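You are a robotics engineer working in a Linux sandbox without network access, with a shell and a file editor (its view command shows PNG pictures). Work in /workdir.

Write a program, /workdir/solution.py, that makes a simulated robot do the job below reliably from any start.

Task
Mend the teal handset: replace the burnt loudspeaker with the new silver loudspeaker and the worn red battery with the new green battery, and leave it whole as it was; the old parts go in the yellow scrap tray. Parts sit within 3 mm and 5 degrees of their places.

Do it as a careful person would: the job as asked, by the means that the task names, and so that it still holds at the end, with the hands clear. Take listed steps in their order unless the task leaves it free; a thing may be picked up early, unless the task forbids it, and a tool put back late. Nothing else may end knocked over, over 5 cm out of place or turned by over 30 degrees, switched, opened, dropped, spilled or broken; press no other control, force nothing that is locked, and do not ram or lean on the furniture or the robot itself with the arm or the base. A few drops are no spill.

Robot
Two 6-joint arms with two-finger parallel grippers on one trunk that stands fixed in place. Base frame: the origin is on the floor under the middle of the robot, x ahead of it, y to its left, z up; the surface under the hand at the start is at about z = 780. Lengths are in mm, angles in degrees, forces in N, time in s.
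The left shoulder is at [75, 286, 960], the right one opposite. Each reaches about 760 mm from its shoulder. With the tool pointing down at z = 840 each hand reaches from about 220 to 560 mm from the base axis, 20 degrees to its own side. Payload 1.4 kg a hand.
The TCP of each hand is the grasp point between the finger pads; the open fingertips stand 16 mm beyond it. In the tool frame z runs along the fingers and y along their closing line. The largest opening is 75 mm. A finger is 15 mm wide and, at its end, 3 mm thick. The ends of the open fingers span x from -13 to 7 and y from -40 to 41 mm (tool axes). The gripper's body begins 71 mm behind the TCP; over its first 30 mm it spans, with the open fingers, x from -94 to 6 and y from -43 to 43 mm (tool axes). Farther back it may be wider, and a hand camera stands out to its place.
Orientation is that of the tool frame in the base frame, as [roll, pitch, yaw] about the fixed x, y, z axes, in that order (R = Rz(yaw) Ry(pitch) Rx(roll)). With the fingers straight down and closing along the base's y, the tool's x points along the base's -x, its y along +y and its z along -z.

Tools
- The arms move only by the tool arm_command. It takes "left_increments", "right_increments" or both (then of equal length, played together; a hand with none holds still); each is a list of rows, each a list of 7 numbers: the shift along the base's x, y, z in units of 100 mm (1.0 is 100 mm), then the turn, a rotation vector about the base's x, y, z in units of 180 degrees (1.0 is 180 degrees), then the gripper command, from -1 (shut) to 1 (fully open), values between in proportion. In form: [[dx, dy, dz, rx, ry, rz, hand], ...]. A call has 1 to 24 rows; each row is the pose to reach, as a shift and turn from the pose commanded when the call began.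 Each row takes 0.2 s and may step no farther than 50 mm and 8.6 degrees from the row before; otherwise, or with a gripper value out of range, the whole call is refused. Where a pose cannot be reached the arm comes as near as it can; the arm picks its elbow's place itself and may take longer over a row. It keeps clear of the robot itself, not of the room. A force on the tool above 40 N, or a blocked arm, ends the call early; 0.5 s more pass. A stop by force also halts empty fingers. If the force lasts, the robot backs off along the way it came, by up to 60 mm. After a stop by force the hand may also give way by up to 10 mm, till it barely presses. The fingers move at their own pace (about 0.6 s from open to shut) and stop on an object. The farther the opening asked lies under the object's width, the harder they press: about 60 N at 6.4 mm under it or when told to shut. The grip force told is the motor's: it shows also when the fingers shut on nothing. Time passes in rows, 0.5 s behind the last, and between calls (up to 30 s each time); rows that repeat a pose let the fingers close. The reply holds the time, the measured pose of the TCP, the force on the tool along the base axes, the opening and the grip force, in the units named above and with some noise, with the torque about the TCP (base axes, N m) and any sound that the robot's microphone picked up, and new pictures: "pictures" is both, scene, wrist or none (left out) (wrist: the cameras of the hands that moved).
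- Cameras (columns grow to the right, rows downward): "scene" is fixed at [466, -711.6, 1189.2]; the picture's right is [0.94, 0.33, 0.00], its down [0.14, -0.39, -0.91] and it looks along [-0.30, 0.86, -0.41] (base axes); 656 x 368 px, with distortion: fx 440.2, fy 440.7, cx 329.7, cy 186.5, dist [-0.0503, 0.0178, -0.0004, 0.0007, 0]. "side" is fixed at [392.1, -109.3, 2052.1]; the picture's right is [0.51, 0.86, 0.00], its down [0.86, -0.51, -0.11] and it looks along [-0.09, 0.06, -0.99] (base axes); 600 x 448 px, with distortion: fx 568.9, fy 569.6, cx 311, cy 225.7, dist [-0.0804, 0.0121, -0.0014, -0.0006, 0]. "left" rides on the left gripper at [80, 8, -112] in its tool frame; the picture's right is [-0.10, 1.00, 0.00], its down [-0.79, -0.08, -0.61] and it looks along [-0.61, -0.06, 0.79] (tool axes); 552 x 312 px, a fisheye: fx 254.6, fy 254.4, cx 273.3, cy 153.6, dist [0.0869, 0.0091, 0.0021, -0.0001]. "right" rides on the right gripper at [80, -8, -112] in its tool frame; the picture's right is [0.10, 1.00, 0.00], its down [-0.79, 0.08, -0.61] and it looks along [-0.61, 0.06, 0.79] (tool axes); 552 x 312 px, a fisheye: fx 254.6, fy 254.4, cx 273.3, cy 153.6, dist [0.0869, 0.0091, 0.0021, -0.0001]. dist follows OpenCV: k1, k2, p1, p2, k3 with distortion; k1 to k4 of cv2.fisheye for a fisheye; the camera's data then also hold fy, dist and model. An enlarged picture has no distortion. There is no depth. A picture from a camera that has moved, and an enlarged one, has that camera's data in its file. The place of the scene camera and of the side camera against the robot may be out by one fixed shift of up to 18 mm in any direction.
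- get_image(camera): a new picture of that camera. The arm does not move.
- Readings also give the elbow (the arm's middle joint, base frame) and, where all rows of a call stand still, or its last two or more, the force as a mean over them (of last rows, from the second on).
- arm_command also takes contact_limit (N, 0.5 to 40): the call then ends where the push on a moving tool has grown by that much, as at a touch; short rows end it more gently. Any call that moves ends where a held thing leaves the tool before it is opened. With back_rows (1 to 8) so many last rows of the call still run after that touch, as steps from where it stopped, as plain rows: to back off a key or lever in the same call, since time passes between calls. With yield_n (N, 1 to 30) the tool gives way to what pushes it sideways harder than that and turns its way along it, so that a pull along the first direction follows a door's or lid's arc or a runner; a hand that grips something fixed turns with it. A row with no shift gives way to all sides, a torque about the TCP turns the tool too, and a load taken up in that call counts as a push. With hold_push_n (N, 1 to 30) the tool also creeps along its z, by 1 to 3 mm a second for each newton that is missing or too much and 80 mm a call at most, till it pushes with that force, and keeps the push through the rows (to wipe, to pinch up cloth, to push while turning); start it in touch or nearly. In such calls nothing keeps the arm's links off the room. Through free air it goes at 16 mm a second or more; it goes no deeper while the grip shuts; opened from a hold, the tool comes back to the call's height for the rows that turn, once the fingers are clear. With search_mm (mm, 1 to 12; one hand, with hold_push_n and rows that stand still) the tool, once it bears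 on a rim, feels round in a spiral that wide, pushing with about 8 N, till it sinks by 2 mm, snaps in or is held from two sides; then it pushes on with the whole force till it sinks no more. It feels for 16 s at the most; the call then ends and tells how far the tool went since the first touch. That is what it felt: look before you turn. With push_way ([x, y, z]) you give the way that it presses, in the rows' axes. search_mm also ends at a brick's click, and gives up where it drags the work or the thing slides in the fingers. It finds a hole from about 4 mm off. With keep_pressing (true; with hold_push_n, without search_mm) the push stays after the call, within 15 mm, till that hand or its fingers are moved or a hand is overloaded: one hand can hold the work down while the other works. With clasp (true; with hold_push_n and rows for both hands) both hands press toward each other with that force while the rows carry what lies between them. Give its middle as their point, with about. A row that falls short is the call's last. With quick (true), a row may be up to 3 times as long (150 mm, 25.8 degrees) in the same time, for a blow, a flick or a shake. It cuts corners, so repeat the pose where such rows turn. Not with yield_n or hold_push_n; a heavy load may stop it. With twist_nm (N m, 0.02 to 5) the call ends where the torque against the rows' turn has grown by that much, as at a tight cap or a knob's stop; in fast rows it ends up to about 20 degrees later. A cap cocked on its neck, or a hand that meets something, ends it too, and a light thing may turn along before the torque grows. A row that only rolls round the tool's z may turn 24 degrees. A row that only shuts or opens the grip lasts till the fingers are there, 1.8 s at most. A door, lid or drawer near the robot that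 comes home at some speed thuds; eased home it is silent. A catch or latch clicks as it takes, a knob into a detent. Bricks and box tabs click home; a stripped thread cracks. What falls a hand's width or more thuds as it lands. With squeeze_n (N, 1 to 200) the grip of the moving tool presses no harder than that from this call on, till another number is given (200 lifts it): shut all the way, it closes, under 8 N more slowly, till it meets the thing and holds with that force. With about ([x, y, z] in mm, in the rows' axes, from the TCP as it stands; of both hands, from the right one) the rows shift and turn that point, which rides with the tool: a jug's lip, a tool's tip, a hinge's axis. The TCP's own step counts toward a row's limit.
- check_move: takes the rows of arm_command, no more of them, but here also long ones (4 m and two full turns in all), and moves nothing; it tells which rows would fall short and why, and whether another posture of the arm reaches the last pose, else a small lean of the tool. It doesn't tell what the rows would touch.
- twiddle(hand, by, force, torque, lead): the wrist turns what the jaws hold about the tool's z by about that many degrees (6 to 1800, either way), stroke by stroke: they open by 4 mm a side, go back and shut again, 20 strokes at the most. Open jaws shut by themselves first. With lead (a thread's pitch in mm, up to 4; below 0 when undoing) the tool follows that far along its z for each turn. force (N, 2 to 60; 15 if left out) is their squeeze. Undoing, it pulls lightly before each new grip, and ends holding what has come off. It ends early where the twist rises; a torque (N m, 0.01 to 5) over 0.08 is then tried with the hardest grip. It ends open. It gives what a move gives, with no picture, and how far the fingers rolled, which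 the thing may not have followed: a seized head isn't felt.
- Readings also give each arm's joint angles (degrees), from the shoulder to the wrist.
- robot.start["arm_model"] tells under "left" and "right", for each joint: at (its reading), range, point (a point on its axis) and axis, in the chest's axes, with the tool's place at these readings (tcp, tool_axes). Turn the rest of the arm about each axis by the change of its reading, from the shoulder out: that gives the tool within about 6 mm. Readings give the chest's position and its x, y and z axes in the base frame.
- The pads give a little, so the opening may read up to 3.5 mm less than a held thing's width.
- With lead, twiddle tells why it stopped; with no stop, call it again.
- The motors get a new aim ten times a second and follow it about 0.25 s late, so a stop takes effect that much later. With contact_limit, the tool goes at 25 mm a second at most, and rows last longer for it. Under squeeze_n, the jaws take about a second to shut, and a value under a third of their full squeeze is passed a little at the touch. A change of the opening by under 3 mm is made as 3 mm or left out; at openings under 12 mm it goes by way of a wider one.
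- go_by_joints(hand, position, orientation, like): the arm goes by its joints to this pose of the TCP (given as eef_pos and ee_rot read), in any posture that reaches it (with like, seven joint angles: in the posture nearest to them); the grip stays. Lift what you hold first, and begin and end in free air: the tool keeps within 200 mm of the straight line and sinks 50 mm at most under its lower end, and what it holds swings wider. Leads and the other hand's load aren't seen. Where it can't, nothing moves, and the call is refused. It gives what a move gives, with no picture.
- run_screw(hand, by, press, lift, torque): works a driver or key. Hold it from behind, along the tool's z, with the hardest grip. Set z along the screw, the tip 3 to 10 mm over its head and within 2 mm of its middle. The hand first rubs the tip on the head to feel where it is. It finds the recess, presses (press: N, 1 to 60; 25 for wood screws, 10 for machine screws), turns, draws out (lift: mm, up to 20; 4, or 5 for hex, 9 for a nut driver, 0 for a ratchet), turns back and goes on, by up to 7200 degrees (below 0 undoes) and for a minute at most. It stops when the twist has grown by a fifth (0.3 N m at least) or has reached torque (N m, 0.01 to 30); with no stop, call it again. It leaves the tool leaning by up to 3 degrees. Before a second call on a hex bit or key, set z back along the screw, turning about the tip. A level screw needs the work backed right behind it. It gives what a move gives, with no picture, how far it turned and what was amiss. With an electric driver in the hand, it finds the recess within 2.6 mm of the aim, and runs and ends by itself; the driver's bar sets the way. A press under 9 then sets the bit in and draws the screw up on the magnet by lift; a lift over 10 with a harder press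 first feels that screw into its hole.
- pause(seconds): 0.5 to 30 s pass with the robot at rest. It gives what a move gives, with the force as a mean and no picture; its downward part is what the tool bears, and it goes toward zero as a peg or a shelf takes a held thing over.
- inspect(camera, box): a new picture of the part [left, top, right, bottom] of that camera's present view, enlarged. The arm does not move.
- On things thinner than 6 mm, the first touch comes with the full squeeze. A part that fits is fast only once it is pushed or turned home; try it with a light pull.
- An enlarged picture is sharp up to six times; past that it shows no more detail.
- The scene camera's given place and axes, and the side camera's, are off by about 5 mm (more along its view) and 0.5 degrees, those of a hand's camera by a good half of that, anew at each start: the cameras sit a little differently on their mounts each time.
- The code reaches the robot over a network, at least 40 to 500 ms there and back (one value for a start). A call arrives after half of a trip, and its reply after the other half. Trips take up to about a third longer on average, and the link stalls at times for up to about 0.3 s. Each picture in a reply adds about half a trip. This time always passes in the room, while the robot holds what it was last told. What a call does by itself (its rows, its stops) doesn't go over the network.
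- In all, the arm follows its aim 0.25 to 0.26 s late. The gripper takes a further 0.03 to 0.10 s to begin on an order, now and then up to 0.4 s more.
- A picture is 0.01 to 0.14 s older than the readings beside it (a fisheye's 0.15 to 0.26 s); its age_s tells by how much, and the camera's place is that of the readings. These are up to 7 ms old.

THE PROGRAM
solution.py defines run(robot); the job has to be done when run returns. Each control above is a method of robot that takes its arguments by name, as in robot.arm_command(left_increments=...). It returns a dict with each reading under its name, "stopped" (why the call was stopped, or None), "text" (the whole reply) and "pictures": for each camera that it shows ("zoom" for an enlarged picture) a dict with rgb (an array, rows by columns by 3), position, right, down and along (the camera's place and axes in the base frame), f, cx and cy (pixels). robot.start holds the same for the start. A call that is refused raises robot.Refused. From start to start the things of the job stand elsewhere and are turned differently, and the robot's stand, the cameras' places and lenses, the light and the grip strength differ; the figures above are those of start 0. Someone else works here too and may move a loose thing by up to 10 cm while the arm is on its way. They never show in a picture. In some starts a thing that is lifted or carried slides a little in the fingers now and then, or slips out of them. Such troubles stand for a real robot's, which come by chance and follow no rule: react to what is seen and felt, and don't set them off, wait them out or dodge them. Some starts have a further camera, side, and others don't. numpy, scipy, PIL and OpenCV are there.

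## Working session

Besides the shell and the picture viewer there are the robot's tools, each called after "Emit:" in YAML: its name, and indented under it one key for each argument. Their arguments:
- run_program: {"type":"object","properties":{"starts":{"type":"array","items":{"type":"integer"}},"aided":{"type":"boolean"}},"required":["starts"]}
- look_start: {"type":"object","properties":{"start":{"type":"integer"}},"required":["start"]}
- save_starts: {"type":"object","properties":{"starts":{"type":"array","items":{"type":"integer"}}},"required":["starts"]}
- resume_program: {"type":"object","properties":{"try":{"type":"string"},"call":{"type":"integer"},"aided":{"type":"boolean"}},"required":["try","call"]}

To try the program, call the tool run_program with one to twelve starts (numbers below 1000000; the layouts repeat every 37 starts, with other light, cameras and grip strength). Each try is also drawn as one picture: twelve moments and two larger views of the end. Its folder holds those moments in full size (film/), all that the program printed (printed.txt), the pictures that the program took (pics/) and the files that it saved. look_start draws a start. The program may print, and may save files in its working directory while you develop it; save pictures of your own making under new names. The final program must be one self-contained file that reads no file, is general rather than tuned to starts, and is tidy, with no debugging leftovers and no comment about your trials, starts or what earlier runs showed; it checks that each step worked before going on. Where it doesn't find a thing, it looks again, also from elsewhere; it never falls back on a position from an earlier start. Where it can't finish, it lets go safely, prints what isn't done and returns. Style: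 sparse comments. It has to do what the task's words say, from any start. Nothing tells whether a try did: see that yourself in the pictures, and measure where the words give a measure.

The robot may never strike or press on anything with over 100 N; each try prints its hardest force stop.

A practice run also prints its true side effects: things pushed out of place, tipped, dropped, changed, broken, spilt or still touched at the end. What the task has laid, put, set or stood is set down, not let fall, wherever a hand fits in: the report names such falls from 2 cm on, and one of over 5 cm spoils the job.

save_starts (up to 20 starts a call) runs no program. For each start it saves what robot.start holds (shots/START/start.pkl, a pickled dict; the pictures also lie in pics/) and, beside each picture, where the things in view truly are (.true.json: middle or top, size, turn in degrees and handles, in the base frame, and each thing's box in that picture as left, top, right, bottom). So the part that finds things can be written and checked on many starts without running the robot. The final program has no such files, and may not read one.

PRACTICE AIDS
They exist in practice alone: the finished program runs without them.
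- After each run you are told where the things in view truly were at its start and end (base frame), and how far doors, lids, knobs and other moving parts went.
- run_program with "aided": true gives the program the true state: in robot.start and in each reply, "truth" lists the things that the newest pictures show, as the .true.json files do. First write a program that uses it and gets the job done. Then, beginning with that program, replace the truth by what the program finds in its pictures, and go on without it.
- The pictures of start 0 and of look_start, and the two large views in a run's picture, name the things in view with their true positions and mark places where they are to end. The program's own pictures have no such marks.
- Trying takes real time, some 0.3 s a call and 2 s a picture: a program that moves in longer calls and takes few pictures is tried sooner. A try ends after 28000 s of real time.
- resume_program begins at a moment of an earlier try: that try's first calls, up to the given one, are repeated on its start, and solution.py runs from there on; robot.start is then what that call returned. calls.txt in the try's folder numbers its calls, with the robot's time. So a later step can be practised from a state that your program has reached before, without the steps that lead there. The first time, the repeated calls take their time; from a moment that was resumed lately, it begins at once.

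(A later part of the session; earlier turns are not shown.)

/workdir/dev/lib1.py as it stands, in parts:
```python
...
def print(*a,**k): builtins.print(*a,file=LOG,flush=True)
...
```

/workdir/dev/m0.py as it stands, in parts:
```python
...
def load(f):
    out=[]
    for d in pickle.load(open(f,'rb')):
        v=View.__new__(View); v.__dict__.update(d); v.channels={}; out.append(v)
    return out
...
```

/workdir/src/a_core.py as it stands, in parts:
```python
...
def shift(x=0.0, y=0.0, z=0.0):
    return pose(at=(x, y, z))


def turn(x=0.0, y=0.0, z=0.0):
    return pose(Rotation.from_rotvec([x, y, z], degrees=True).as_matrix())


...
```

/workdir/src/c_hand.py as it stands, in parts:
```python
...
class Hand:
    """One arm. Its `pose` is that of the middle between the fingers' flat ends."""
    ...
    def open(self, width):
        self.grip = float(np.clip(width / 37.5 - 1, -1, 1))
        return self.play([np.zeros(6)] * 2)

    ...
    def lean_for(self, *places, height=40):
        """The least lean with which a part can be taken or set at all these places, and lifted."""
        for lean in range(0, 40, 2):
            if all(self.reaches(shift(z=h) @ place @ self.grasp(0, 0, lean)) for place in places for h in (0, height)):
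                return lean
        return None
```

```bash
cd /workdir; cat b.sh x.sh dev/debug.py dev/lib1.py dev/e9.py
```

```text
#!/bin/bash
cd /workdir; cat src/*.py dev/debug.py "$@" > solution.py; python3 -m py_compile solution.py
#!/bin/bash
cd /workdir; cat src/*.py dev/debug.py $1 > /tmp/x_$$.py; shift; python3 /tmp/x_$$.py "$@"

# ======== development only
import pickle, sys, time
np.set_printoptions(precision=2, suppress=True, linewidth=190)
SHOTS=[]; _fit=fit; COUNT=[0]; VERB=[1]
def overlay(view,model,P,name):
    T=inv(view.camera)@P; im=cv2.resize(view.rgb[...,::-1],None,fx=1.5,fy=1.5)
    for e in model:
        pts,u,n=visible(view,T,e)
        if not len(pts): continue
        q,ok=strongest(view,e,u,n,2); ok&=norm(q-u,axis=1)<1.3
        for a,g in zip(u,ok): cv2.circle(im,tuple(((a+.5)*1.5*8-4).astype(int)),10,(0,255,0) if g else (0,0,255),-1,cv2.LINE_AA,3)
    cv2.imwrite(name,im,[cv2.IMWRITE_JPEG_QUALITY,85])
def fit(view,model,guess,*a,**k):
    r=_fit(view,model,guess,*a,**k); COUNT[0]+=1
    name=[n for n,v in globals().items() if v is model]
    view.fits=getattr(view,'fits',[])+[(name,guess,r.pose)]
    if VERB[0]:
        d=inv(guess)@r.pose
        print('   fit %03d v%s %s %.2f %d'%(COUNT[0],getattr(view,'n','?'),name[:1],r.share,r.count),'moved',apply(d,[0,0,28])-[0,0,28],rotvec(d)); overlay(view,model,r.pose,'f%03d.jpg'%COUNT[0])
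    return r
_look=Hand.look
def look(self,*a,**k):
    v=_look(self,*a,**k); v.n=len(SHOTS); v.side=self.side; v.pose=self.pose; v.opening=self.opening; SHOTS.append(v); return v
Hand.look=look
def dump():
    pickle.dump([{k:x for k,x in v.__dict__.items() if k!='channels'} for v in SHOTS],open('shots.pkl','wb'))
def say(h,tag='',O=None):
    r=h.reply; T=h.pose if O is None else inv(O)@h.pose
    print(tag,h.side[0],'t',r['t'],T[:3,3],rotvec(T@inv(turn(z=h.yaw)@DOWN)),'F',h.force,'op',h.opening,r[h.side+'_finger_force'],'lag',difference(h.aim,h.tool)[:3])
    for l in r['text'].split('\n'):
        if not l.startswith(('left_','right_','chest','t:')) and 'joints allow' not in l: print('   >',l.replace('the force on the tool changed by as much as was asked; the commanded pose now lies on the row\'s line, as far along as the tool got','touch')[:330])
def truth(robot,name):
    return [t for t in robot.start['truth'] if t['name']==name and 'centre' in t][0]
def szoom(robot,P,w=55,cam='scene'):
    v=View(robot.start['pictures'][cam]); u=v.pixels(apply(inv(v.camera),[P]))[0]
    robot.inspect(camera=cam,box=[float(x) for x in (u[0]-w,u[1]-w*.56,u[0]+w,u[1]+w*.56)])
def loadshots(run):
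    out=[]
    for d in pickle.load(open(run+'/shots.pkl','rb')):
        v=View.__new__(View); v.__dict__.update(d); v.channels={}; out.append(v)
    return out

import builtins
LOG=open('log.txt','w') if __name__!='__main__' else sys.stdout
def print(*a,**k): builtins.print(*a,file=LOG,flush=True)
import builtins
LOG=open('log.txt','w') if __name__!='__main__' else sys.stdout
def print(*a,**k): builtins.print(*a,file=LOG,flush=True)
EXT=prism(80,180,1,12,30)
def see(h,model,guess,ext=EXT,stiff=.5,hide=()):
    v=h.look(apply(guess,ext)); v.hidden+=[apply(inv(v.camera),s) for s in hide]; r=fit(v,model,guess,(10,6,3,2),stiff)
    if r.share<.9:
        r2=fit(v,model,slide(v,model,guess,16,(-5,0,5),(-10,0,10)),(10,6,3,2),stiff)
        if r2.share>r.share: r=r2
    return r.pose
def resumed(robot,n=0,tips=([7.23,1.9,11.58],[0.24,1.83,14.72])):
    d=pickle.load(open('/workdir/shots/%d/start.pkl'%n,'rb')); st=robot.start
    class Rb:
        start=d
        def __getattr__(s,k): return getattr(robot,k)
    L,R=Hand(Rb(),'left'),Hand(Rb(),'right')
    for h,t in zip((L,R),tips): h.read(st); h.aim=h.tool; h.samples=0; h.grip=-1 if st[h.side+'_finger_force']>5 or h.opening<2 else h.opening/37.5-1; h.tip=shift(*t)
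    return L,R
def run(robot):
    try: go(robot)
    finally: dump()
def settle(h,G,tol=(1,1,.6),n=8,frame=None):
    for k in range(n):
        h.move(G,step=4,rest=1)
        e=(inv(G)@h.pose)[:3,3]
        if (abs(e)<tol).all(): break
    print('settle',k+1,e)
def pull(h,O,n=9):
    z0=h.pose[2,3]
    for i in range(n):
        r=h.play([np.r_[O[:3,2]*k,0,0,0] for k in (1.25,2.5,2.5,2.5)]); say(h,'pull',O)
        if 'pop' in r['text'] or (h.pose[2,3]-z0>4 and abs(h.force[2])<4): return True
        if h.pose[2,3]-z0>7: break
    h.play([np.r_[-O[:3,2]*2.5*k,0,0,0] for k in range(1,i+2)]); return False
SPK=prism(30,30,1,17,23,(0,42))
def take(h,O,model,y,z,width,lean,force=60,ext=EXT,stiff=.5):
    h.grip=width/37.5-1
    h.move(O@h.grasp(y,z+30,lean)); O=see(h,model,O,ext,stiff)
    h.move(O@h.grasp(y,z+11,lean),step=12); O=see(h,model,O,ext,stiff); say(h,'over',O)
    for i in range(3):
        h.move(O@h.grasp(y,z,lean),step=4,rest=2); O=see(h,model,O,ext,stiff); say(h,'down',O)
        if abs((inv(O@h.grasp(y,z,lean))@h.pose)[2,3])<.8: break
    h.shut(force); say(h,'shut',O)
    return O
def both(h,pm,solid,G,om,O,tag='',stiff=.5):
    P=h.pose@inv(G); v=h.look(np.r_[apply(O,EXT),apply(P,solid)])
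    P=fit(v,pm,P,(8,5,3,2),stiff).pose; v.hidden.append(apply(inv(v.camera)@P,solid))
    r=fit(v,om,O,(10,6,3,2))
    if r.share<.85:
        r2=fit(v,om,slide(v,om,O,16,(-5,0,5),(-10,0,10)),(10,6,3,2))
        if r2.share>r.share: r=r2
    O=r.pose; D=inv(O)@P; c=solid.mean(0)
    print('== rel',tag,apply(D,c)-c,rotvec(D),'F',h.force)
    return inv(P)@h.pose,O,np.r_[apply(D,c)-c,rotvec(D)]
def align(h,pm,solid,G,om,O,at,tol=.6,n=5,stiff=.5):
    for i in range(n):
        h.move(O@at@G,step=4,rest=1); G,O,d=both(h,pm,solid,G,om,O,'align',stiff)
        if (abs(d[:2]-at[:2,3])<tol).all() and abs(d[2]-at[2,3])<1.5: break
    return G,O
FEXT=prism(64,136,1,19,31)
def spiral(O,r,depth=0,n=22,turns=2.5):
    rows=[]
    for k in range(n):
        s=(k+1)/n; a=2*np.pi*turns*s; rr=r*min(1,2*s,(1-s)*8)
        rows.append(np.r_[O[:3,:3]@[rr*np.cos(a),rr*np.sin(a),-depth],0,0,0])
    return rows+[np.r_[-O[:3,2]*depth,0,0,0]]*2
def state(h,pm,om,O,solid,tag):
    v=h.look(apply(O,EXT)); r=fit(v,om+pm,slide(v,om+pm,O,8,(0,),(-5,0,5)),(8,5,3,2)); P=fit(v,pm,r.pose,(8,5,3,2)); v.hidden.append(apply(inv(v.camera)@P.pose,solid))
    Q=fit(v,om,r.pose,(8,5,3,2)); D=inv(Q.pose)@P.pose; c=solid.mean(0); print('== state',tag,'%.2f %.2f'%(P.share,Q.share),apply(D,c)-c,rotvec(D)); return Q.pose
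def press(h,O,y,z,lean=0,top=36):
    h.grip=-1; h.move(O@h.grasp(y,z+15,lean)); h.move(O@h.grasp(y,z+2,lean),step=5); n=0
    for i in range(14):
        r=h.play([np.r_[-O[:3,2]*k,0,0,0] for k in (1.5,3,3,3)]); say(h,'press',O); n+=1
        if 'heard' in r['text'] or r['stopped'] or h.force[2]>top: break
    h.move(O@h.grasp(y,z+15,lean),step=5)
EXT=prism(80,180,1,12,30)
def see(h,model,guess,ext=EXT):
    v=h.look(apply(guess,ext)); r=fit(v,model,guess,(10,6,3,2))
    if r.share<.93:
        r2=fit(v,model,slide(v,model,guess,16,(-5,0,5),(-10,0,10)),(10,6,3,2))
        if r2.share>r.share: r=r2
    return r.pose
def calib(h,O,lean,yaw=0):
    G=h.grasp(0,0,lean,yaw); ray=G[:3,:3]@np.array([-.55,0,.83]); at=np.array([0,-33,33])-ray*24/-ray[2]
    h.grip=24/37.5-1; h.move(O@pose(G[:3,:3],at)); h.open(24)
    v=h.look(apply(h.pose,[(x,y,0) for x in (-22,18) for y in (-25,25)]),0); v.hidden=[]
    r=fit(v,pad_edges(h.opening),h.pose,(60,60,60,50,20,6,3),stiff=100); h.tip=inv(h.tool)@r.pose; print('tip',h.tip[:3,3])
def take(h,O,model,y,z,width,lean,force=60,ext=EXT):
    h.grip=width/37.5-1
    h.move(O@h.grasp(y,z+30,lean)); O=see(h,model,O,ext)
    h.move(O@h.grasp(y,z+11,lean),step=12); O=see(h,model,O,ext); say(h,'over',O)
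    for i in range(3):
        h.move(O@h.grasp(y,z,lean),step=4,rest=2); O=see(h,model,O,ext); say(h,'down',O)
        if abs((inv(O@h.grasp(y,z,lean))@h.pose)[2,3])<.8: break
    h.shut(force); say(h,'shut',O)
    return O
HOLD=shift(-35,10,12)@turn(z=15)@turn(y=-42)@turn(z=90)@DOWN
def standby(R,O,model):
    R.grip=-1; R.move(O@HOLD@shift(z=-60)); return see(R,model,O)
def hold(R,O):
    R.move(O@shift(z=14)@HOLD@shift(z=-10)); R.move(O@shift(1,0,4)@HOLD,step=6); say(R,'hold0',O)
    back=O[:3,:3]@[-.966,-.259,0]; up=O[:3,2]
    R.play([np.r_[-up*k*2.,0,0,0] for k in range(1,5)]); say(R,'hold1',O)
    for i in range(9):
        R.play([np.r_[(back*.6-up*.8)*k*2,0,0,0] for k in range(1,4)]); say(R,'hold',O)
        if R.force[2]>24: break
def unhold(R,O):
    R.move(O@shift(-3,0,8)@HOLD,step=5); R.move(O@HOLD@shift(z=-70)); say(R,'unheld',O)
def pull(h,O,n=9):
    z0=h.pose[2,3]
    for i in range(n):
        r=h.play([np.r_[O[:3,2]*k,0,0,0] for k in (1.25,2.5,2.5,2.5)]); say(h,'pull',O)
        if 'pop' in r['text'] or (h.pose[2,3]-z0>4 and abs(h.force[2])<4): return True
        if h.pose[2,3]-z0>7: break
    h.play([np.r_[-O[:3,2]*2.5*k,0,0,0] for k in range(1,i+2)]); return False
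def lay(h,P,lean,G,gap=0):
    h.move(shift(z=60)@h.pose); h.move(shift(z=60)@P@G); h.move(shift(z=12)@P@G,step=15)
    h.play([[0,0,-2*k,0,0,0] for k in range(1,15)],contact_limit=10); say(h,'laid',P)
    h.open(h.opening+10); h.move(shift(z=70)@h.pose)
def run(robot):
    try: go(robot)
    finally: dump()
def go(robot):
    H=truth(robot,'teal handset')['centre']; O=shift(H[0],H[1],780)
    L,R=Hand(robot,'left'),Hand(robot,'right')
    L.move(shift(260,300,980)@DOWN)
    R.move(O@R.grasp(-20,110,0,-45)); Q=see(R,CLOSED,O); calib(R,Q,0,-45)
    R.move(shift(-40,-40,50)@R.pose); Q=standby(R,Q,CLOSED)
    lean=L.lean_for(O@shift(0,-9,23))
    L.move(O@L.grasp(20,110,lean)); O=see(L,CLOSED,O); calib(L,O,lean)
    O=take(L,O,CLOSED,0,26,66,lean); hold(R,Q); szoom(robot,[H[0],H[1],830],90)
    ok=pull(L,O,14); say(R,'after',Q); unhold(R,Q)
    if not ok: return
    lay(L,O@shift(-5,335,-24),lean,L.grasp(0,25,lean))
    M=FRAMED+battery_edges('red')
    O=take(L,O,M,-9,24.5,52,lean)
    lay(L,O@shift(-5,180,-19),lean,L.grasp(-9,24,lean))
    Q=standby(R,Q,FRAMED)
    O=take(L,O,FRAMED,12,24.5,64,lean); hold(R,Q)
    ok=pull(L,O,14); say(R,'after',Q); unhold(R,Q)
    if not ok: return
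    lay(L,O@shift(-105,200,-19),lean,L.grasp(12,24,lean))
    L.move(O@L.grasp(0,70,lean)); O=see(L,BARE,O)
```

```bash
cd /workdir; cat dev/e19.py; cat dev/e18.py; ls runs; cat shots/0/pics/000_side.true.json | head -c 3500; ls shots/*/pics/*side.png | wc -l
```

```text
BEXT=prism(60,80,1,23,29,(0,-9))
def go(robot):
    L,R=resumed(robot); VERB[0]=1; L.grip=1
    O=shift(362,2,784)@turn(2,1.7,.5); OM=FRAMED+WELL; O=see(L,OM,O)
    M=battery_edges('red'); P=shift(-5,182,-19)@O
    L.move(P@L.grasp(-9,90,0)); P=see(L,M,P,BEXT,2)
    P=take(L,P,M,-9,25,52,0,ext=BEXT,stiff=2); G=inv(P)@L.pose
    L.move(shift(z=50)@L.pose); L.move(O@shift(z=30)@G)
    B=lambda t: both(L,M,BATTERY_SOLID,G,OM,O,t)
    G,O,d=B('high')
    L.move(O@shift(z=15)@G,step=8); G,O,d=B('mid'); VERB[0]=0
    for off in ((0,0),(1,0),(0,1.5),(-1.5,-1.5),(2,2)):
        print('-----',off)
        G,O=align(L,M,BATTERY_SOLID,G,OM,O,shift(*off,10.5),.7,2)
        L.move(O@shift(*off,4)@G,step=1.5,rest=2); G,O2,d=B('down')
        if d[2]>6.5: L.play(spiral(O,3.5)); G,O2,d=B('spiral')
        if d[2]<6.5: L.play([np.r_[-O[:3,2]*k,0,0,0] for k in (1.5,3,4.5,6,7,7,7)]); say(L,'in'); G,O2,d=B('in'); L.play([np.r_[O[:3,2]*k*2,0,0,0] for k in range(1,4)])
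        L.play([np.r_[O[:3,2]*k*2,0,0,0] for k in range(1,5)]); say(L,'up')
def go(robot):
    L,R=resumed(robot); VERB[0]=0
    L.play([[0,0,-k,0,0,0] for k in (2,4,4)]); L.open(64); L.move(shift(0,8,25)@L.pose)
    O=shift(362,2,784)@turn(2,1.7,.5); S=lambda t:state(L,FRAME+WELL,BARE,O,FRAME_SOLID,t)
    O=S('loose')
    for y,z in ((0,22.8+1),(45,32),(-50,32)):
        L.move(O@L.grasp(12,55,0)); L.shut(60); press(L,O,y,z); L.grip=1; L.move(O@L.grasp(15,55,0),rest=3); O=S('pressed %d'%y)
002_start0
003_start0
004_start0
005_start0
007_start0
008_start0
009_start0
010_start0
011_start0
012_start0
013_start0
014_start0
015_start0
016_start0
017_start0
018_start0
019_start0
019_start4
019_start6
020_start0
020_start4
020_start6
021_start0
022_start0
023_start0
024_start0
025_start0
026_start0
027_start0
028_start0
029_start0
030_start0
031_start0
{"time_s": 0.0, "things": [{"name": "silver loudspeaker", "centre": [360.0, -188.0, 797.0], "size": [20.0, 20.0, 6.0], "yaw": -60.0, "tilt": 0, "foot_top_z": [794.0, 800.0]}, {"name": "green battery", "centre": [389.0, -238.0, 797.0], "size": [61.0, 42.0, 6.0], "yaw": -60.0, "tilt": 0, "foot_top_z": [794.0, 800.0], "box": [243, 308, 270, 342]}, {"name": "teal handset", "centre": [360.0, 0.0, 797.0], "size": [126.0, 54.0, 9.0], "yaw": -90.0, "tilt": 0, "foot_top_z": [792.0, 801.0]}, {"name": "inner frame", "centre": [360.0, 0.0, 805.0], "size": [126.0, 54.0, 12.0], "yaw": -90.0, "tilt": 0, "foot_top_z": [799.0, 811.0]}, {"name": "teal cover", "centre": [360.0, 0.0, 809.0], "size": [127.0, 55.0, 9.0], "yaw": -90.0, "tilt": 0, "foot_top_z": [804.0, 813.0], "box": [316, 242, 378, 282]}, {"name": "yellow scrap tray", "top": [355.0, 190.0, 784.0], "size": [124.0, 94.0], "yaw": -90.0}, {"name": "steel phone holder", "centre": [360.0, 0.0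, 789.0], "size": [175.0, 90.0, 19.0], "yaw": -90.0, "tilt": 0, "foot_top_z": [780.0, 799.0], "box": [312, 233, 390, 287]}, {"name": "spares block", "centre": [373.0, -222.0, 787.0], "size": [119.0, 83.0, 14.0], "yaw": -60.0, "tilt": 0, "foot_top_z": [780.0, 794.0], "box": [232, 296, 285, 347]}, {"name": "yellow scrap tray", "centre": [355.0, 190.0, 790.0], "size": [130.0, 100.0, 20.0], "yaw": -90.0, "tilt": 0, "foot_top_z": [780.0, 800.0], "box": [390, 179, 455, 245]}, {"name": "speaker board", "centre": [475.0, 0.0, 781.0], "size": [70.0, 44.0, 2.0], "yaw": -90.0, "tilt": 0, "foot_top_z": [780.0, 782.0], "box": [354, 286, 391, 319]}, {"name": "soldering iron", "centre": [515.0, 126.0, 811.0], "size": [18.0, 18.0, 190.0], "yaw": 0.0, "tilt": 90, "foot_top_z": [799.0, 823.0], "box": [396, 265, 472, 312]}, {"name": "iron rest", "centre": [515.0, 135.0, 800.0], "size": [128.0, 54.0, 40.0], "yaw": -90.0, "tilt": 0, "foot_top_z": [780.0, 820.0], "box": [404, 262, 465, 312]}, {"name": "brass wool", "centre": [625.0, 100.0, 794.0], "corners": [[646.0, 92.0, 796.0], [628.0, 122.0, 797.0], [604.0, 108.0, 796.0], [622.0, 78.0, 797.0]], "top_z": 804.0, "box": [437, 329, 459, 350]}, {"name": "brass wool pot", "centre": [625.0, 100.0, 795.0], "size": [56.0, 53.0, 30.0], "yaw": -90.0, "tilt": 0, "foot_top_z": [780.0, 810.0], "box": [434, 326, 463, 353]}, {"name": "yellow cloth", "centre": [661.0, -234.0, 783.0], "corners": [[737.0, -304.0, 784.0], [724.0, -161.0, 783.0], [580.0, -162.0, 787.0], [590.0, -309.0, 783.0]], "top_z": 787.0, "own_corners": [[580.0, -162.0, 787.0], [590.0, -309.0, 783.0], [737.0, -304.0, 784.0], [724.0, -161.0, 783.0]], "lies_open": 1.0, "box": [277, 383, 368, 464]}, {"name": "spare battery", "centre": [672.0, -75.0, 782.0], "size": [71.0, 48.0, 5.0], "yaw":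 94.0, "tilt": 0, "foot_top_z": [780.0, 785.0], "box": [370, 380, 410, 417]}]}24
```

View /workdir/start0/pics/000_scene.png

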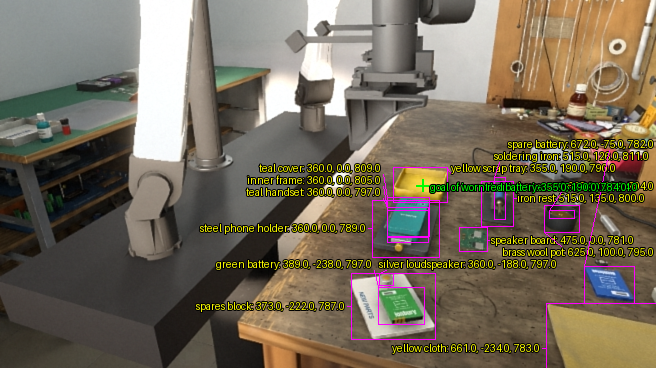

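View /workdir/start0/pics/000_side.png

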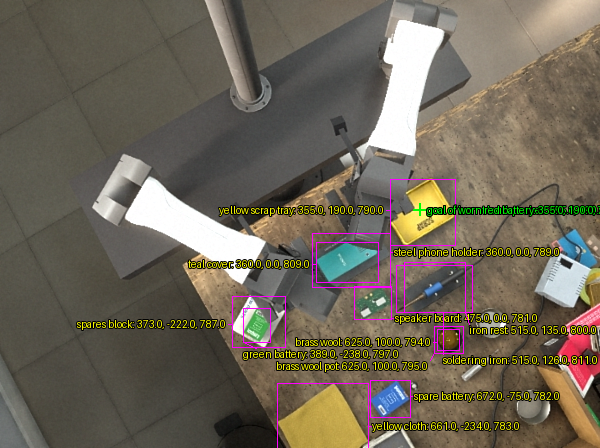

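```bash
cd /workdir; cat > /tmp/t.py <<'E'
import json,glob,pickle
for n in range(24):
    th={}
    for f in glob.glob('shots/%d/pics/*.true.json'%n):
        for t in json.load(open(f))['things']:
            if 'centre' in t: th[t['name']]=t
    d=pickle.load(open('shots/%d/start.pkl'%n,'rb'))
    H=th['teal handset']['centre']
    def r(k):
        if k not in th: return None
        c=th[k]['centre']; return (int(c[0]-H[0]),int(c[1]-H[1]),th[k].get('yaw'))
    print(n,H[:2],th['teal handset']['yaw'],'bat',r('green battery'),'spk',r('silver loudspeaker'),'tray',r('yellow scrap tray'),list(d['pictures']), d['chest position'], [int(v) for v in d['pictures']['scene']['position']])
    print('      ',{k:r(k)[:2] for k in th if k not in ('teal handset','green battery','silver loudspeaker','yellow scrap tray','inner frame','teal cover','steel phone holder','spares block','speaker board','soldering iron','iron rest','brass wool')})
E
python3 /tmp/t.py; cat dev/k3.py
```

```text
0 [360.0, 0.0] -90.0 bat (29, -238, -60.0) spk (0, -188, -60.0) tray (-5, 190, -90.0) ['scene', 'right', 'left', 'side'] [0.2, 0.0, 960.0] [466, -711, 1189]
       {'brass wool pot': (265, 100), 'yellow cloth': (301, -234), 'spare battery': (312, -75)}
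1 [510.0, 100.0] -90.0 bat (47, -241, -102.0) spk (59, -184, -102.0) tray (-5, 190, -90.0) ['scene', 'right', 'left', 'side'] [0.0, 0.1, 959.8] [225, 800, 1163]
       {}
2 [460.0, 0.0] -90.0 bat (67, -239, -70.0) spk (47, -185, -70.0) tray (-5, 190, -90.0) ['scene', 'right', 'left', 'side'] [-0.1, -0.2, 960.0] [901, -742, 1065]
       {}
3 [410.0, -50.0] -90.0 bat (31, -240, -80.0) spk (20, -183, -80.0) tray (-5, 190, -90.0) ['scene', 'right', 'left', 'side'] [0.2, 0.1, 959.8] [226, 650, 1213]
       {'yellow cloth': (301, -234), 'iron cord': (142, 398)}
4 [360.0, -50.0] -90.0 bat (-70, -229, -82.0) spk (-78, -172, -82.0) tray (-5, 190, -90.0) ['scene', 'right', 'left', 'side'] [0.0, -0.0, 960.0] [512, 562, 1242]
       {'yellow cloth': (301, -234), 'brass wool pot': (265, 100), 'iron cord': (142, 398)}
5 [410.0, 0.0] -90.0 bat (-88, -241, -117.0) spk (-62, -190, -117.0) tray (-5, 190, -90.0) ['scene', 'right', 'left', 'side'] [-0.0, -0.1, 960.1] [898, 386, 1068]
       {}
6 [410.0, 0.0] -90.0 bat (4, -242, -73.0) spk (-12, -186, -73.0) tray (-5, 190, -90.0) ['scene', 'right', 'left', 'side'] [-0.1, 0.0, 960.1] [400, -747, 1121]
       {}
7 [410.0, 50.0] -90.0 bat (-14, -245, -104.0) spk (0, -189, -104.0) tray (-5, 190, -90.0) ['scene', 'right', 'left', 'side'] [0.1, -0.0, 960.0] [906, -570, 1239]
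       {}
8 [510.0, 50.0] -90.0 bat (-29, -210, -76.0) spk (-43, -154, -76.0) tray (-5, 190, -90.0) ['scene', 'right', 'left', 'side'] [-0.1, -0.0, 960.1] [-247, 887, 1265]
       {}
9 [360.0, 100.0] -90.0 bat (-67, -241, -65.0) spk (-92, -189, -65.0) tray (-5, 190, -90.0) ['scene', 'right', 'left', 'side'] [-0.1, -0.1, 960.1] [860, 448, 1077]
       {'brass wool pot': (265, 100), 'screw dish': (285, 200), 'iron cord': (142, 398)}
10 [360.0, 0.0] -90.0 bat (-60, -229, -105.0) spk (-46, -173, -105.0) tray (-5, 190, -90.0) ['scene', 'right', 'left', 'side'] [0.1, 0.0, 960.1] [606, -597, 1195]
       {'brass wool pot': (265, 100), 'iron cord': (142, 398), 'screw dish': (285, 200)}
11 [460.0, 50.0] -90.0 bat (36, -231, -82.0) spk (29, -173, -82.0) tray (-5, 190, -90.0) ['scene', 'right', 'left', 'side'] [0.1, 0.0, 960.1] [555, -832, 1261]
       {}
12 [460.0, 100.0] -90.0 bat (6, -212, -65.0) spk (-18, -159, -65.0) tray (-5, 190, -90.0) ['scene', 'right', 'left', 'side'] [0.2, 0.1, 960.2] [473, 790, 1118]
       {'iron cord': (142, 398)}
13 [460.0, -50.0] -90.0 bat (85, -238, -84.0) spk (78, -180, -84.0) tray (-5, 190, -90.0) ['scene', 'right', 'left', 'side'] [0.1, 0.1, 959.8] [922, -553, 1221]
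       {}
14 [360.0, 100.0] -90.0 bat (56, -217, -103.0) spk (69, -160, -103.0) tray (-5, 190, -90.0) ['scene', 'right', 'left', 'side'] [-0.1, 0.0, 960.2] [735, -714, 1150]
       {'iron cord': (142, 398), 'brass wool pot': (265, 100), 'screw dish': (285, 200)}
15 [460.0, -50.0] -90.0 bat (82, -244, -86.0) spk (77, -186, -86.0) tray (-5, 190, -90.0) ['scene', 'right', 'left', 'side'] [0.1, 0.1, 960.0] [96, -879, 1096]
       {}
16 [410.0, -50.0] -90.0 bat (67, -219, -67.0) spk (45, -165, -67.0) tray (-5, 190, -90.0) ['scene', 'right', 'left', 'side'] [0.0, -0.1, 960.1] [163, 616, 1171]
       {}
17 [360.0, -50.0] -90.0 bat (-81, -218, -113.0) spk (-58, -165, -113.0) tray (-5, 190, -90.0) ['scene', 'right', 'left', 'side'] [0.1, -0.1, 960.0] [588, 540, 1206]
       {'yellow cloth': (301, -234), 'brass wool pot': (265, 100), 'iron cord': (142, 398)}
18 [410.0, 100.0] -90.0 bat (-77, -233, -118.0) spk (-50, -182, -118.0) tray (-5, 190, -90.0) ['scene', 'right', 'left', 'side'] [-0.2, 0.1, 960.0] [326, 1174, 1098]
       {'iron cord': (142, 398), 'brass wool pot': (265, 100), 'screw dish': (285, 200)}
19 [410.0, 50.0] -90.0 bat (-37, -227, -59.0) spk (-67, -177, -59.0) tray (-5, 190, -90.0) ['scene', 'right', 'left', 'side'] [-0.2, 0.1, 960.1] [628, 664, 1158]
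       {'iron cord': (142, 398), 'brass wool pot': (265, 100), 'screw dish': (285, 200)}
20 [460.0, 0.0] -90.0 bat (-69, -212, -69.0) spk (-90, -158, -69.0) tray (-5, 190, -90.0) ['scene', 'right', 'left', 'side'] [-0.1, -0.0, 960.0] [361, -707, 1154]
       {}
21 [460.0, 0.0] -90.0 bat (87, -232, -62.0) spk (60, -181, -62.0) tray (-5, 190, -90.0) ['scene', 'right', 'left', 'side'] [0.1, 0.0, 960.1] [360, 666, 1223]
       {}
22 [410.0, -100.0] -90.0 bat (72, -234, -69.0) spk (51, -180, -69.0) tray (-5, 190, -90.0) ['scene', 'right', 'left', 'side'] [-0.0, -0.0, 960.0] [171, 562, 1186]
       {'iron cord': (142, 398)}
23 [460.0, 100.0] -90.0 bat (-48, -215, -87.0) spk (-51, -157, -87.0) tray (-5, 190, -90.0) ['scene', 'right', 'left', 'side'] [0.1, 0.0, 960.0] [409, 806, 1073]
       {}
import sys,json,glob; sys.path.insert(0,'dev')
from kin import *
from lib0 import holdR
def need(side,p,yaw):
    for l in range(0,46,3):
        R=pose(yaw,-l); ok=True
        for h in (0,45):
            q,e=ik(side,np.array(p)+[0,0,h]-16*R[:,2],R)
            if e>.5 or q[3]>85: ok=False
        if ok: return l
zs=set()
for s in range(24):
    T={}
    for f in glob.glob(f'shots/{s}/pics/*.true.json'):
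        for t in json.load(open(f))['things']:
            if 'centre' in t: T[t['name']]=t
    H=np.array(T['teal handset']['centre']); zs.add(H[2]); b=T['green battery']; k=T['silver loudspeaker']
    out=[need('left',H+[0,y,6],-90) for y in (-9,40)]+[need('right',H+[0,y,6],90) for y in (-9,40)]+[need('right',b['centre'],b['yaw']+180),need('right',k['centre'],k['yaw']+180),need('left',H+[-5,190,-10],-90)]
    hold=[]
    for az,l in ((15,45),(15,30),(0,30)):
        R=holdR(az,l,-1); q,e=ik('right',H+[-36,0,-5]-16*R[:,2],R); hold.append((round(e),q[3:].round().tolist()))
    print(s,H[:2],out,hold)
print(zs)
```

```bash
cd /workdir; cat > /tmp/k4.py <<'E'
import json,glob
class Rb: pass
for n in range(24):
    th={}
    for f in glob.glob('shots/%d/pics/*.true.json'%n):
        for t in json.load(open(f))['things']:
            if 'centre' in t: th[t['name']]=t
    rb=Rb(); rb.start=pickle.load(open('shots/%d/start.pkl'%n,'rb'))
    L,R=Hand(rb,'left'),Hand(rb,'right')
    H=th['teal handset']['centre']; O=shift(H[0],H[1],780)
    b=th['green battery']; B=shift(*b['centre'])@turn(z=b['yaw']+90); s=th['silver loudspeaker']; S=shift(*s['centre'])@turn(z=b['yaw']+90)
    out=[]
    for h in (L,R):
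        out.append([h.lean_for(O@shift(0,-9,25)),h.lean_for(O@shift(0,42,20)),h.lean_for(B),h.lean_for(S)])
    print(n,H[:2],'L bat,spk,sparebat,sparespk',out[0],'R',out[1], 'relay L/R',[h.lean_for(O@shift(-105,y,3)) for y in (-70,0,70) for h in (L,R)])
E
./x.sh /tmp/k4.py; python3 - <<'E'
import pickle
d=pickle.load(open('/workdir/shots/0/start.pkl','rb'))
print(d['arm_model']['left'])
E
```

```text
0 [360.0, 0.0] L bat,spk,sparebat,sparespk [0, 0, 36, 22] R [0, 0, 0, 0] relay L/R [0, 0, 0, 0, 0, 0]
1 [510.0, 100.0] L bat,spk,sparebat,sparespk [4, 0, None, None] R [38, None, 12, 24] relay L/R [0, 0, 0, 12, 0, 28]
2 [460.0, 0.0] L bat,spk,sparebat,sparespk [8, 0, None, None] R [4, 14, 0, 0] relay L/R [0, 0, 0, 0, 0, 0]
3 [410.0, -50.0] L bat,spk,sparebat,sparespk [8, 0, None, None] R [0, 0, 0, 0] relay L/R [2, 0, 0, 0, 0, 0]
4 [360.0, -50.0] L bat,spk,sparebat,sparespk [0, 0, 34, 22] R [0, 0, 0, 0] relay L/R [0, 0, 0, 0, 0, 0]
5 [410.0, 0.0] L bat,spk,sparebat,sparespk [0, 0, None, 32] R [0, 4, 0, 0] relay L/R [0, 0, 0, 0, 0, 0]
6 [410.0, 0.0] L bat,spk,sparebat,sparespk [0, 0, None, 28] R [0, 4, 0, 0] relay L/R [0, 0, 0, 0, 0, 0]
7 [410.0, 50.0] L bat,spk,sparebat,sparespk [0, 0, 38, 26] R [4, 14, 0, 0] relay L/R [0, 0, 0, 0, 0, 2]
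8 [510.0, 50.0] L bat,spk,sparebat,sparespk [12, 2, 36, 24] R [28, 38, 0, 0] relay L/R [0, 0, 0, 2, 0, 16]
9 [360.0, 100.0] L bat,spk,sparebat,sparespk [0, 0, 6, 0] R [6, 16, 0, 0] relay L/R [0, 0, 0, 0, 0, 8]
10 [360.0, 0.0] L bat,spk,sparebat,sparespk [0, 0, 28, 16] R [0, 0, 0, 0] relay L/R [0, 0, 0, 0, 0, 0]
11 [460.0, 50.0] L bat,spk,sparebat,sparespk [0, 0, None, 34] R [14, 24, 0, 0] relay L/R [0, 0, 0, 0, 0, 8]
12 [460.0, 100.0] L bat,spk,sparebat,sparespk [0, 0, 24, 12] R [24, 34, 0, 0] relay L/R [0, 0, 0, 4, 0, 20]
13 [460.0, -50.0] L bat,spk,sparebat,sparespk [20, 10, None, None] R [0, 4, 0, 0] relay L/R [8, 0, 0, 0, 0, 0]
14 [360.0, 100.0] L bat,spk,sparebat,sparespk [0, 0, 22, 10] R [4, 16, 0, 0] relay L/R [0, 0, 0, 0, 0, 8]
15 [460.0, -50.0] L bat,spk,sparebat,sparespk [18, 8, None, None] R [0, 4, 0, 0] relay L/R [8, 0, 0, 0, 0, 0]
16 [410.0, -50.0] L bat,spk,sparebat,sparespk [8, 0, None, None] R [0, 0, 0, 0] relay L/R [2, 0, 0, 0, 0, 0]
17 [360.0, -50.0] L bat,spk,sparebat,sparespk [0, 0, 38, 28] R [0, 0, 0, 0] relay L/R [0, 0, 0, 0, 0, 0]
18 [410.0, 100.0] L bat,spk,sparebat,sparespk [0, 0, 8, 0] R [14, 24, 0, 0] relay L/R [0, 0, 0, 0, 0, 12]
19 [410.0, 50.0] L bat,spk,sparebat,sparespk [0, 0, 22, 10] R [4, 14, 0, 0] relay L/R [0, 0, 0, 0, 0, 2]
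20 [460.0, 0.0] L bat,spk,sparebat,sparespk [8, 0, 30, 18] R [4, 14, 0, 0] relay L/R [0, 0, 0, 0, 0, 0]
21 [460.0, 0.0] L bat,spk,sparebat,sparespk [8, 0, None, None] R [4, 14, 0, 0] relay L/R [0, 0, 0, 0, 0, 0]
22 [410.0, -100.0] L bat,spk,sparebat,sparespk [18, 8, None, None] R [0, 0, 0, 0] relay L/R [12, 0, 0, 0, 0, 0]
23 [460.0, 100.0] L bat,spk,sparebat,sparespk [0, 0, 18, 6] R [24, 34, 0, 0] relay L/R [0, 0, 0, 4, 0, 20]
{'at': [42.97, 15.08, 0.0, 83.48, 81.4, 90.2, 42.83], 'range': [[-148.0, 173.0], [-88.0, 118.0], [0.0, 0.0], [2.0, 175.0], [-88.0, 88.0], [2.0, 178.0], [-118.0, 118.0]], 'point': [[60.0, 300.0, -40.9], [74.6, 286.3, 0.0], [74.6, 286.3, 0.0], [124.9, 239.5, 254.9], [308.7, 68.3, 277.8], [337.6, 41.4, 203.8], [308.8, 68.4, 168.5]], 'axis': [[0.0, 0.0, -1.0], [0.6816, 0.7317, 0.0], [0.0, 0.0, 0.0], [0.6816, 0.7317, 0.0], [0.6816, 0.7317, 0.0], [0.7317, -0.6816, 0.0006], [-0.0029, -0.0022, 1.0]], 'slides': [False, False, False, False, False, False, False], 'tcp': [265.2, 68.8, 37.3], 'tool_axes': [[-1.0, 0.0024, -0.0029], [0.0024, 1.0, 0.0022], [0.0029, 0.0022, -1.0]]}
```

```bash
cd /workdir; ls runs/031_start0 | head -30; cat runs/031_start0/log.txt | cut -c1-200 | head -60; cat dev/e17.py; cat dev/e15.py; cat /tmp/q7.py
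```

```text
calls.txt
f001.jpg
f002.jpg
f003.jpg
f004.jpg
f005.jpg
f006.jpg
f007.jpg
f008.jpg
f009.jpg
f010.jpg
f011.jpg
f012.jpg
f013.jpg
f014.jpg
f015.jpg
f016.jpg
f017.jpg
film
film.png
log.txt
pics
printed.txt
shots.pkl
solution.py
   fit 001 v0 [] 0.40 146 moved [-0.7   0.07  0.12] [-0.03 -0.21 -0.03]
   fit 002 v0 [] 0.92 337 moved [0.21 0.11 0.19] [-0.05  0.17 -0.13]
   fit 003 v1 [] 0.43 66 moved [-1.98  0.05  0.2 ] [-0.08  0.04 -0.01]
   fit 004 v1 [] 0.96 148 moved [-0.2  -0.19 -0.55] [-0.44 -0.12 -0.06]
   fit 005 v2 [] 0.17 26 moved [  0.33  -6.61 -10.77] [0.01 0.01 0.09]
   fit 006 v2 [] 0.96 148 moved [ 0.   -0.55 -0.89] [-0.12  0.02  0.3 ]
   fit 007 v3 [] 0.10 15 moved [ 1.3   0.48 -0.29] [ 0.    0.   -0.02]
   fit 008 v3 [] 0.92 133 moved [1.03 2.7  8.84] [-0.16  0.04  3.32]
over l t 287.3 [-17.97 -25.62  38.21] [ 0.06 -0.01  1.48] F [-2.8  1.4 -0.3] op 52.0 0.1 lag [-0.11  0.2   0.77]
   fit 009 v4 [] 0.91 124 moved [ 1.38  1.64 -0.46] [0.24 0.18 0.21]
down l t 289.9 [-10.09 -16.04  30.43] [-1.65  1.49  0.29] F [-6.2 -6.1 19.7] op 51.5 0.0 lag [0. 0. 0.]
   fit 010 v5 [] 0.39 52 moved [-1.1  -2.85 -3.74] [ 0.14  0.1  -0.01]
   fit 011 v5 [] 0.90 123 moved [1.33 2.57 6.34] [0.34 0.44 0.05]
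down l t 292.0 [ -9.85 -16.07  30.51] [-1.9   1.95  0.22] F [ -8.5 -10.4  30.1] op 51.1 0.0 lag [0. 0. 0.]
   fit 012 v6 [] 0.50 69 moved [1.01 2.73 3.77] [-0.07 -0.01 -0.22]
   fit 013 v6 [] 0.89 122 moved [0.19 1.75 3.81] [-0.32 -0.08 -0.18]
down l t 293.4 [-10.19 -16.01  30.97] [-1.97  1.83  0.28] F [-3.  -3.  15.7] op 51.8 0.0 lag [0. 0. 0.]
   > stops so far: 1, the hardest at 44 N
   > stopped in row 3 (left hand): the force on the tool passed its limit at 44 N (the readings are from after the stop); the commanded pose is now the measured one
shut l t 295.3 [ -4.74 -14.3   30.26] [-1.26  0.73  0.24] F [-0.7 -2.2 12.4] op 0.0 43.3 lag [ 5.2  1.5 -1. ]
   > stops so far: 1, the hardest at 44 N
   fit 014 v7 [] 0.01 1 moved [-0.58 -0.    0.01] [ 0. -0.  0.]
   fit 015 v7 [] 0.99 161 moved [0.53 1.25 0.69] [-0.08  0.08  0.29]
== rel high [ 1.1  -0.61 28.13] [-0.12 -0.17 -0.22] F [-2.9  3.9 -0.1]
   fit 016 v8 [] 0.00 0 moved [0. 0. 0.] [ 0. -0.  0.]
   fit 017 v8 [] 0.99 153 moved [ 0.71 -0.14 -0.22] [-0.04 -0.01  0.09]
== rel mid [-0.17  0.16 16.29] [-0.09 -0.16 -0.01] F [-0.4 -0.3  0. ]
----- (0, 0)
== rel align [-0.14  0.32 11.61] [-0.11 -0.17  0.  ] F [-1.1 -0.1  1.3]
== rel down [1.49 0.62 5.36] [-0.07 -0.31 -0.25] F [-0.6 -0.2  0.2]
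in l t 305.2 [359.05   1.76 812.81] [0.48 2.5  1.11] F [-1.1 -0.1  0. ] op 0.0 44.3 lag [-0.41  1.18  0.34]
   > stops so far: 1, the hardest at 44 N
== rel in [ 0.63  2.13 -2.57] [-0.08 -0.24 -0.03] F [-1.1 -0.1  0. ]
up l t 308.1 [360.03   0.98 824.22] [0.57 2.61 1.11] F [ 0.   0.  -1.7] op 0.0 43.8 lag [ 0.11  0.83 -2.24]
   > stops so far: 1, the hardest at 44 N
----- (1, 0)
== rel align [2.03 0.56 9.06] [-0.14 -0.24 -0.12] F [-1.5  1.1 -0.1]
== rel align [ 2.42 -0.29 11.18] [-0.05  0.2  -0.02] F [ 2.3 -1.8  0.7]
== rel down [0.98 1.87 4.26] [ 0.22  0.27 -0.  ] F [-1.4  1.6  0.3]
in l t 314.8 [356.62   0.82 813.04] [0.77 3.01 1.32] F [ 0.7 -0.1  0.5] op 0.0 44.9 lag [-0.81  0.58  0.16]
   > stops so far: 1, the hardest at 44 N
== rel in [ 0.55  2.68 -2.83] [0.16 0.23 0.02] F [ 0.7 -0.1  0.5]
up l t 317.6 [357.52   0.54 824.55] [0.87 3.01 1.32] F [-0.3  0.4  0.1] op 0.0 44.2 lag [-0.39  0.73 -2.33]
   > stops so far: 1, the hardest at 44 N
----- (0, 1.5)
== rel align [1.84 2.06 9.03] [ 0.12  0.16 -0.18] F [ 1.6 -0.2 -0.8]
== rel align [1.8  2.71 9.09] [0.18 0.27 0.06] F [ 1.1  0.7 -1.5]
== rel down [-1.05  1.76  3.62] [-0.03 -0.1  -0.06] F [ 2.2 -1.5 -1.2]
in l t 324.3 [353.01   0.37 814.21] [0.47 2.41 1.61] F [-0.1 -0.2  1.7] op 0.0 44.0 lag [-0.1   0.22  0.76]
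   > stops so far: 1, the hardest at 44 N
== rel in [-0.66  1.82 -1.75] [-0.25 -0.34 -0.07] F [-0.1 -0.2  1.7]
up l t 327.2 [353.71  -0.83 826.11] [0.47 2.41 1.61] F [ 2.  -0.3 -0.2] op 0.0 44.4 lag [ 0.08 -0.55 -1.32]
   > stops so far: 1, the hardest at 44 N
----- (-1.5, -1.5)
== rel align [-0.42 -2.54 11.86] [-0.35 -0.25  0.07] F [-2.2  2.9 -0.5]
== rel align [-2.72 -0.67  9.72] [0.04 0.08 0.08] F [ 1.8 -1.9 -0.4]
== rel down [-2.73 -1.24  5.47] [ 0.02  0.01 -0.12] F [0.3 0.1 1.2]
in l t 333.9 [351.48  -2.69 814.63] [0.67 2.61 1.52] F [0.5 0.3 1. ] op 0.0 44.6 lag [-0.23 -0.3   0.88]
   > stops so far: 1, the hardest at 44 N
== rel in [-2.55 -1.13 -1.32] [-0.55  0.19 -0.06] F [0.5 0.3 1. ]
HOLD=shift(-35,10,12)@turn(z=15)@turn(y=-42)@turn(z=90)@DOWN
def lay(h,P,lean,G,gap=0):
    h.move(shift(z=60)@h.pose); h.move(shift(z=60)@P@G); h.move(shift(z=12)@P@G,step=15)
    h.play([[0,0,-2*k,0,0,0] for k in range(1,15)],contact_limit=10); say(h,'laid',P)
    h.open(h.opening+10); h.move(shift(z=70)@h.pose)
def tour(h,O,model,tag):
    h.grip=1
    for yaw,lean,dist in [(0,-20,190),(0,0,170),(0,20,190),(45,0,190),(90,-10,190),(90,20,200),(135,0,200),(170,-10,190)]:
        G=h.grasp(0,0,lean,yaw); ray=G[:3,:3]@np.array([-.42,0,.907]); cam=O[:3,3]+[0,0,25]-ray*(dist+25)
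        h.move(pose(G[:3,:3],cam-G[:3,:3]@[80,0,-128])); Q=see(h,model,O); SHOTS[-1].tag=tag
def go(robot):
    L,R=resumed(robot); L.grip=1; VERB[0]=1
    R.move(shift(260,-300,930)@DOWN)
    O=shift(362,2,784)@turn(2,1.7,.5)
    L.move(O@L.grasp(0,70,0))
    tour(L,O,CLOSED,'closed')
def go(robot):
    L,R=resumed(robot); L.grip=1; VERB[0]=0
    O=see(L,BARE,shift(360,0,780))
    P=shift(-106,200,-19)@O; M=FRAME+WELL
    L.move(P@L.grasp(12,100,0)); P=see(L,M,P,FEXT)
    P=take(L,P,M,6,25.8,64,0,ext=FEXT); G=inv(P)@L.pose
    L.move(shift(z=55)@L.pose); L.move(O@shift(z=30)@G)
    B=lambda t: both(L,M,FRAME_SOLID,G,BARE,O,t)
    G,O,d=B('high')
    L.move(O@shift(z=12)@G,step=8); G,O,d=B('mid')
    for off in ((0,0),(1,0),(0,1.2),(-1.5,-1.5),(1.5,-1),(0,-2)):
        print('-----',off)
        G,O=align(L,M,FRAME_SOLID,G,BARE,O,shift(*off,5),.7,2)
        L.move(O@shift(*off,-2)@G,step=1.5,rest=2); G,O2,d=B('down')
        L.play(spiral(O,3.5)); G,O2,d=B('spiral')
        L.play([np.r_[O[:3,2]*k*2,0,0,0] for k in range(1,5)]); say(L,'up')
import json,glob,time
M={'teal cover':Mark('teal',55,127,(0,0,33)),'yellow scrap tray':Mark('gold',100,130,(0,0,18)),'green battery':Mark('green',42,61,(0,-9,29))}
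Z={'teal cover':813,'yellow scrap tray':798,'green battery':800}
for n in range(24):
    st=pickle.load(open('/workdir/shots/%d/start.pkl'%n,'rb')); tr={}
    for f in glob.glob('/workdir/shots/%d/pics/*.true.json'%n):
        d=json.load(open(f))
        for t in (d if isinstance(d,list) else d['things']):
            if 'centre' in t: tr[t['name']]=t
    out=''
    for name,m in M.items():
        for cam in ('scene','side'):
            if cam not in st['pictures']: out+=' '*22; continue
            c=np.array([430,0,Z[name]]) if name=='teal cover' else np.array([*tr['teal cover']['centre'][:2],Z[name]])
            P=patches(View(st['pictures'][cam]),m,c,330); e=[apply(p,m.middle)[:2]-tr[name]['centre'][:2] for p in P]; k=[i for i,x in enumerate(e) if norm(x)<45]
            out+=' | %d/%d %4.0f %4.0f %4.0f'%(k[0],len(P),*e[k[0]],(yaw_of(P[k[0]])-tr[name]['yaw'])%180-90) if k else ' | none of %d        '%len(P)
    print('%2d'%n,out)
```

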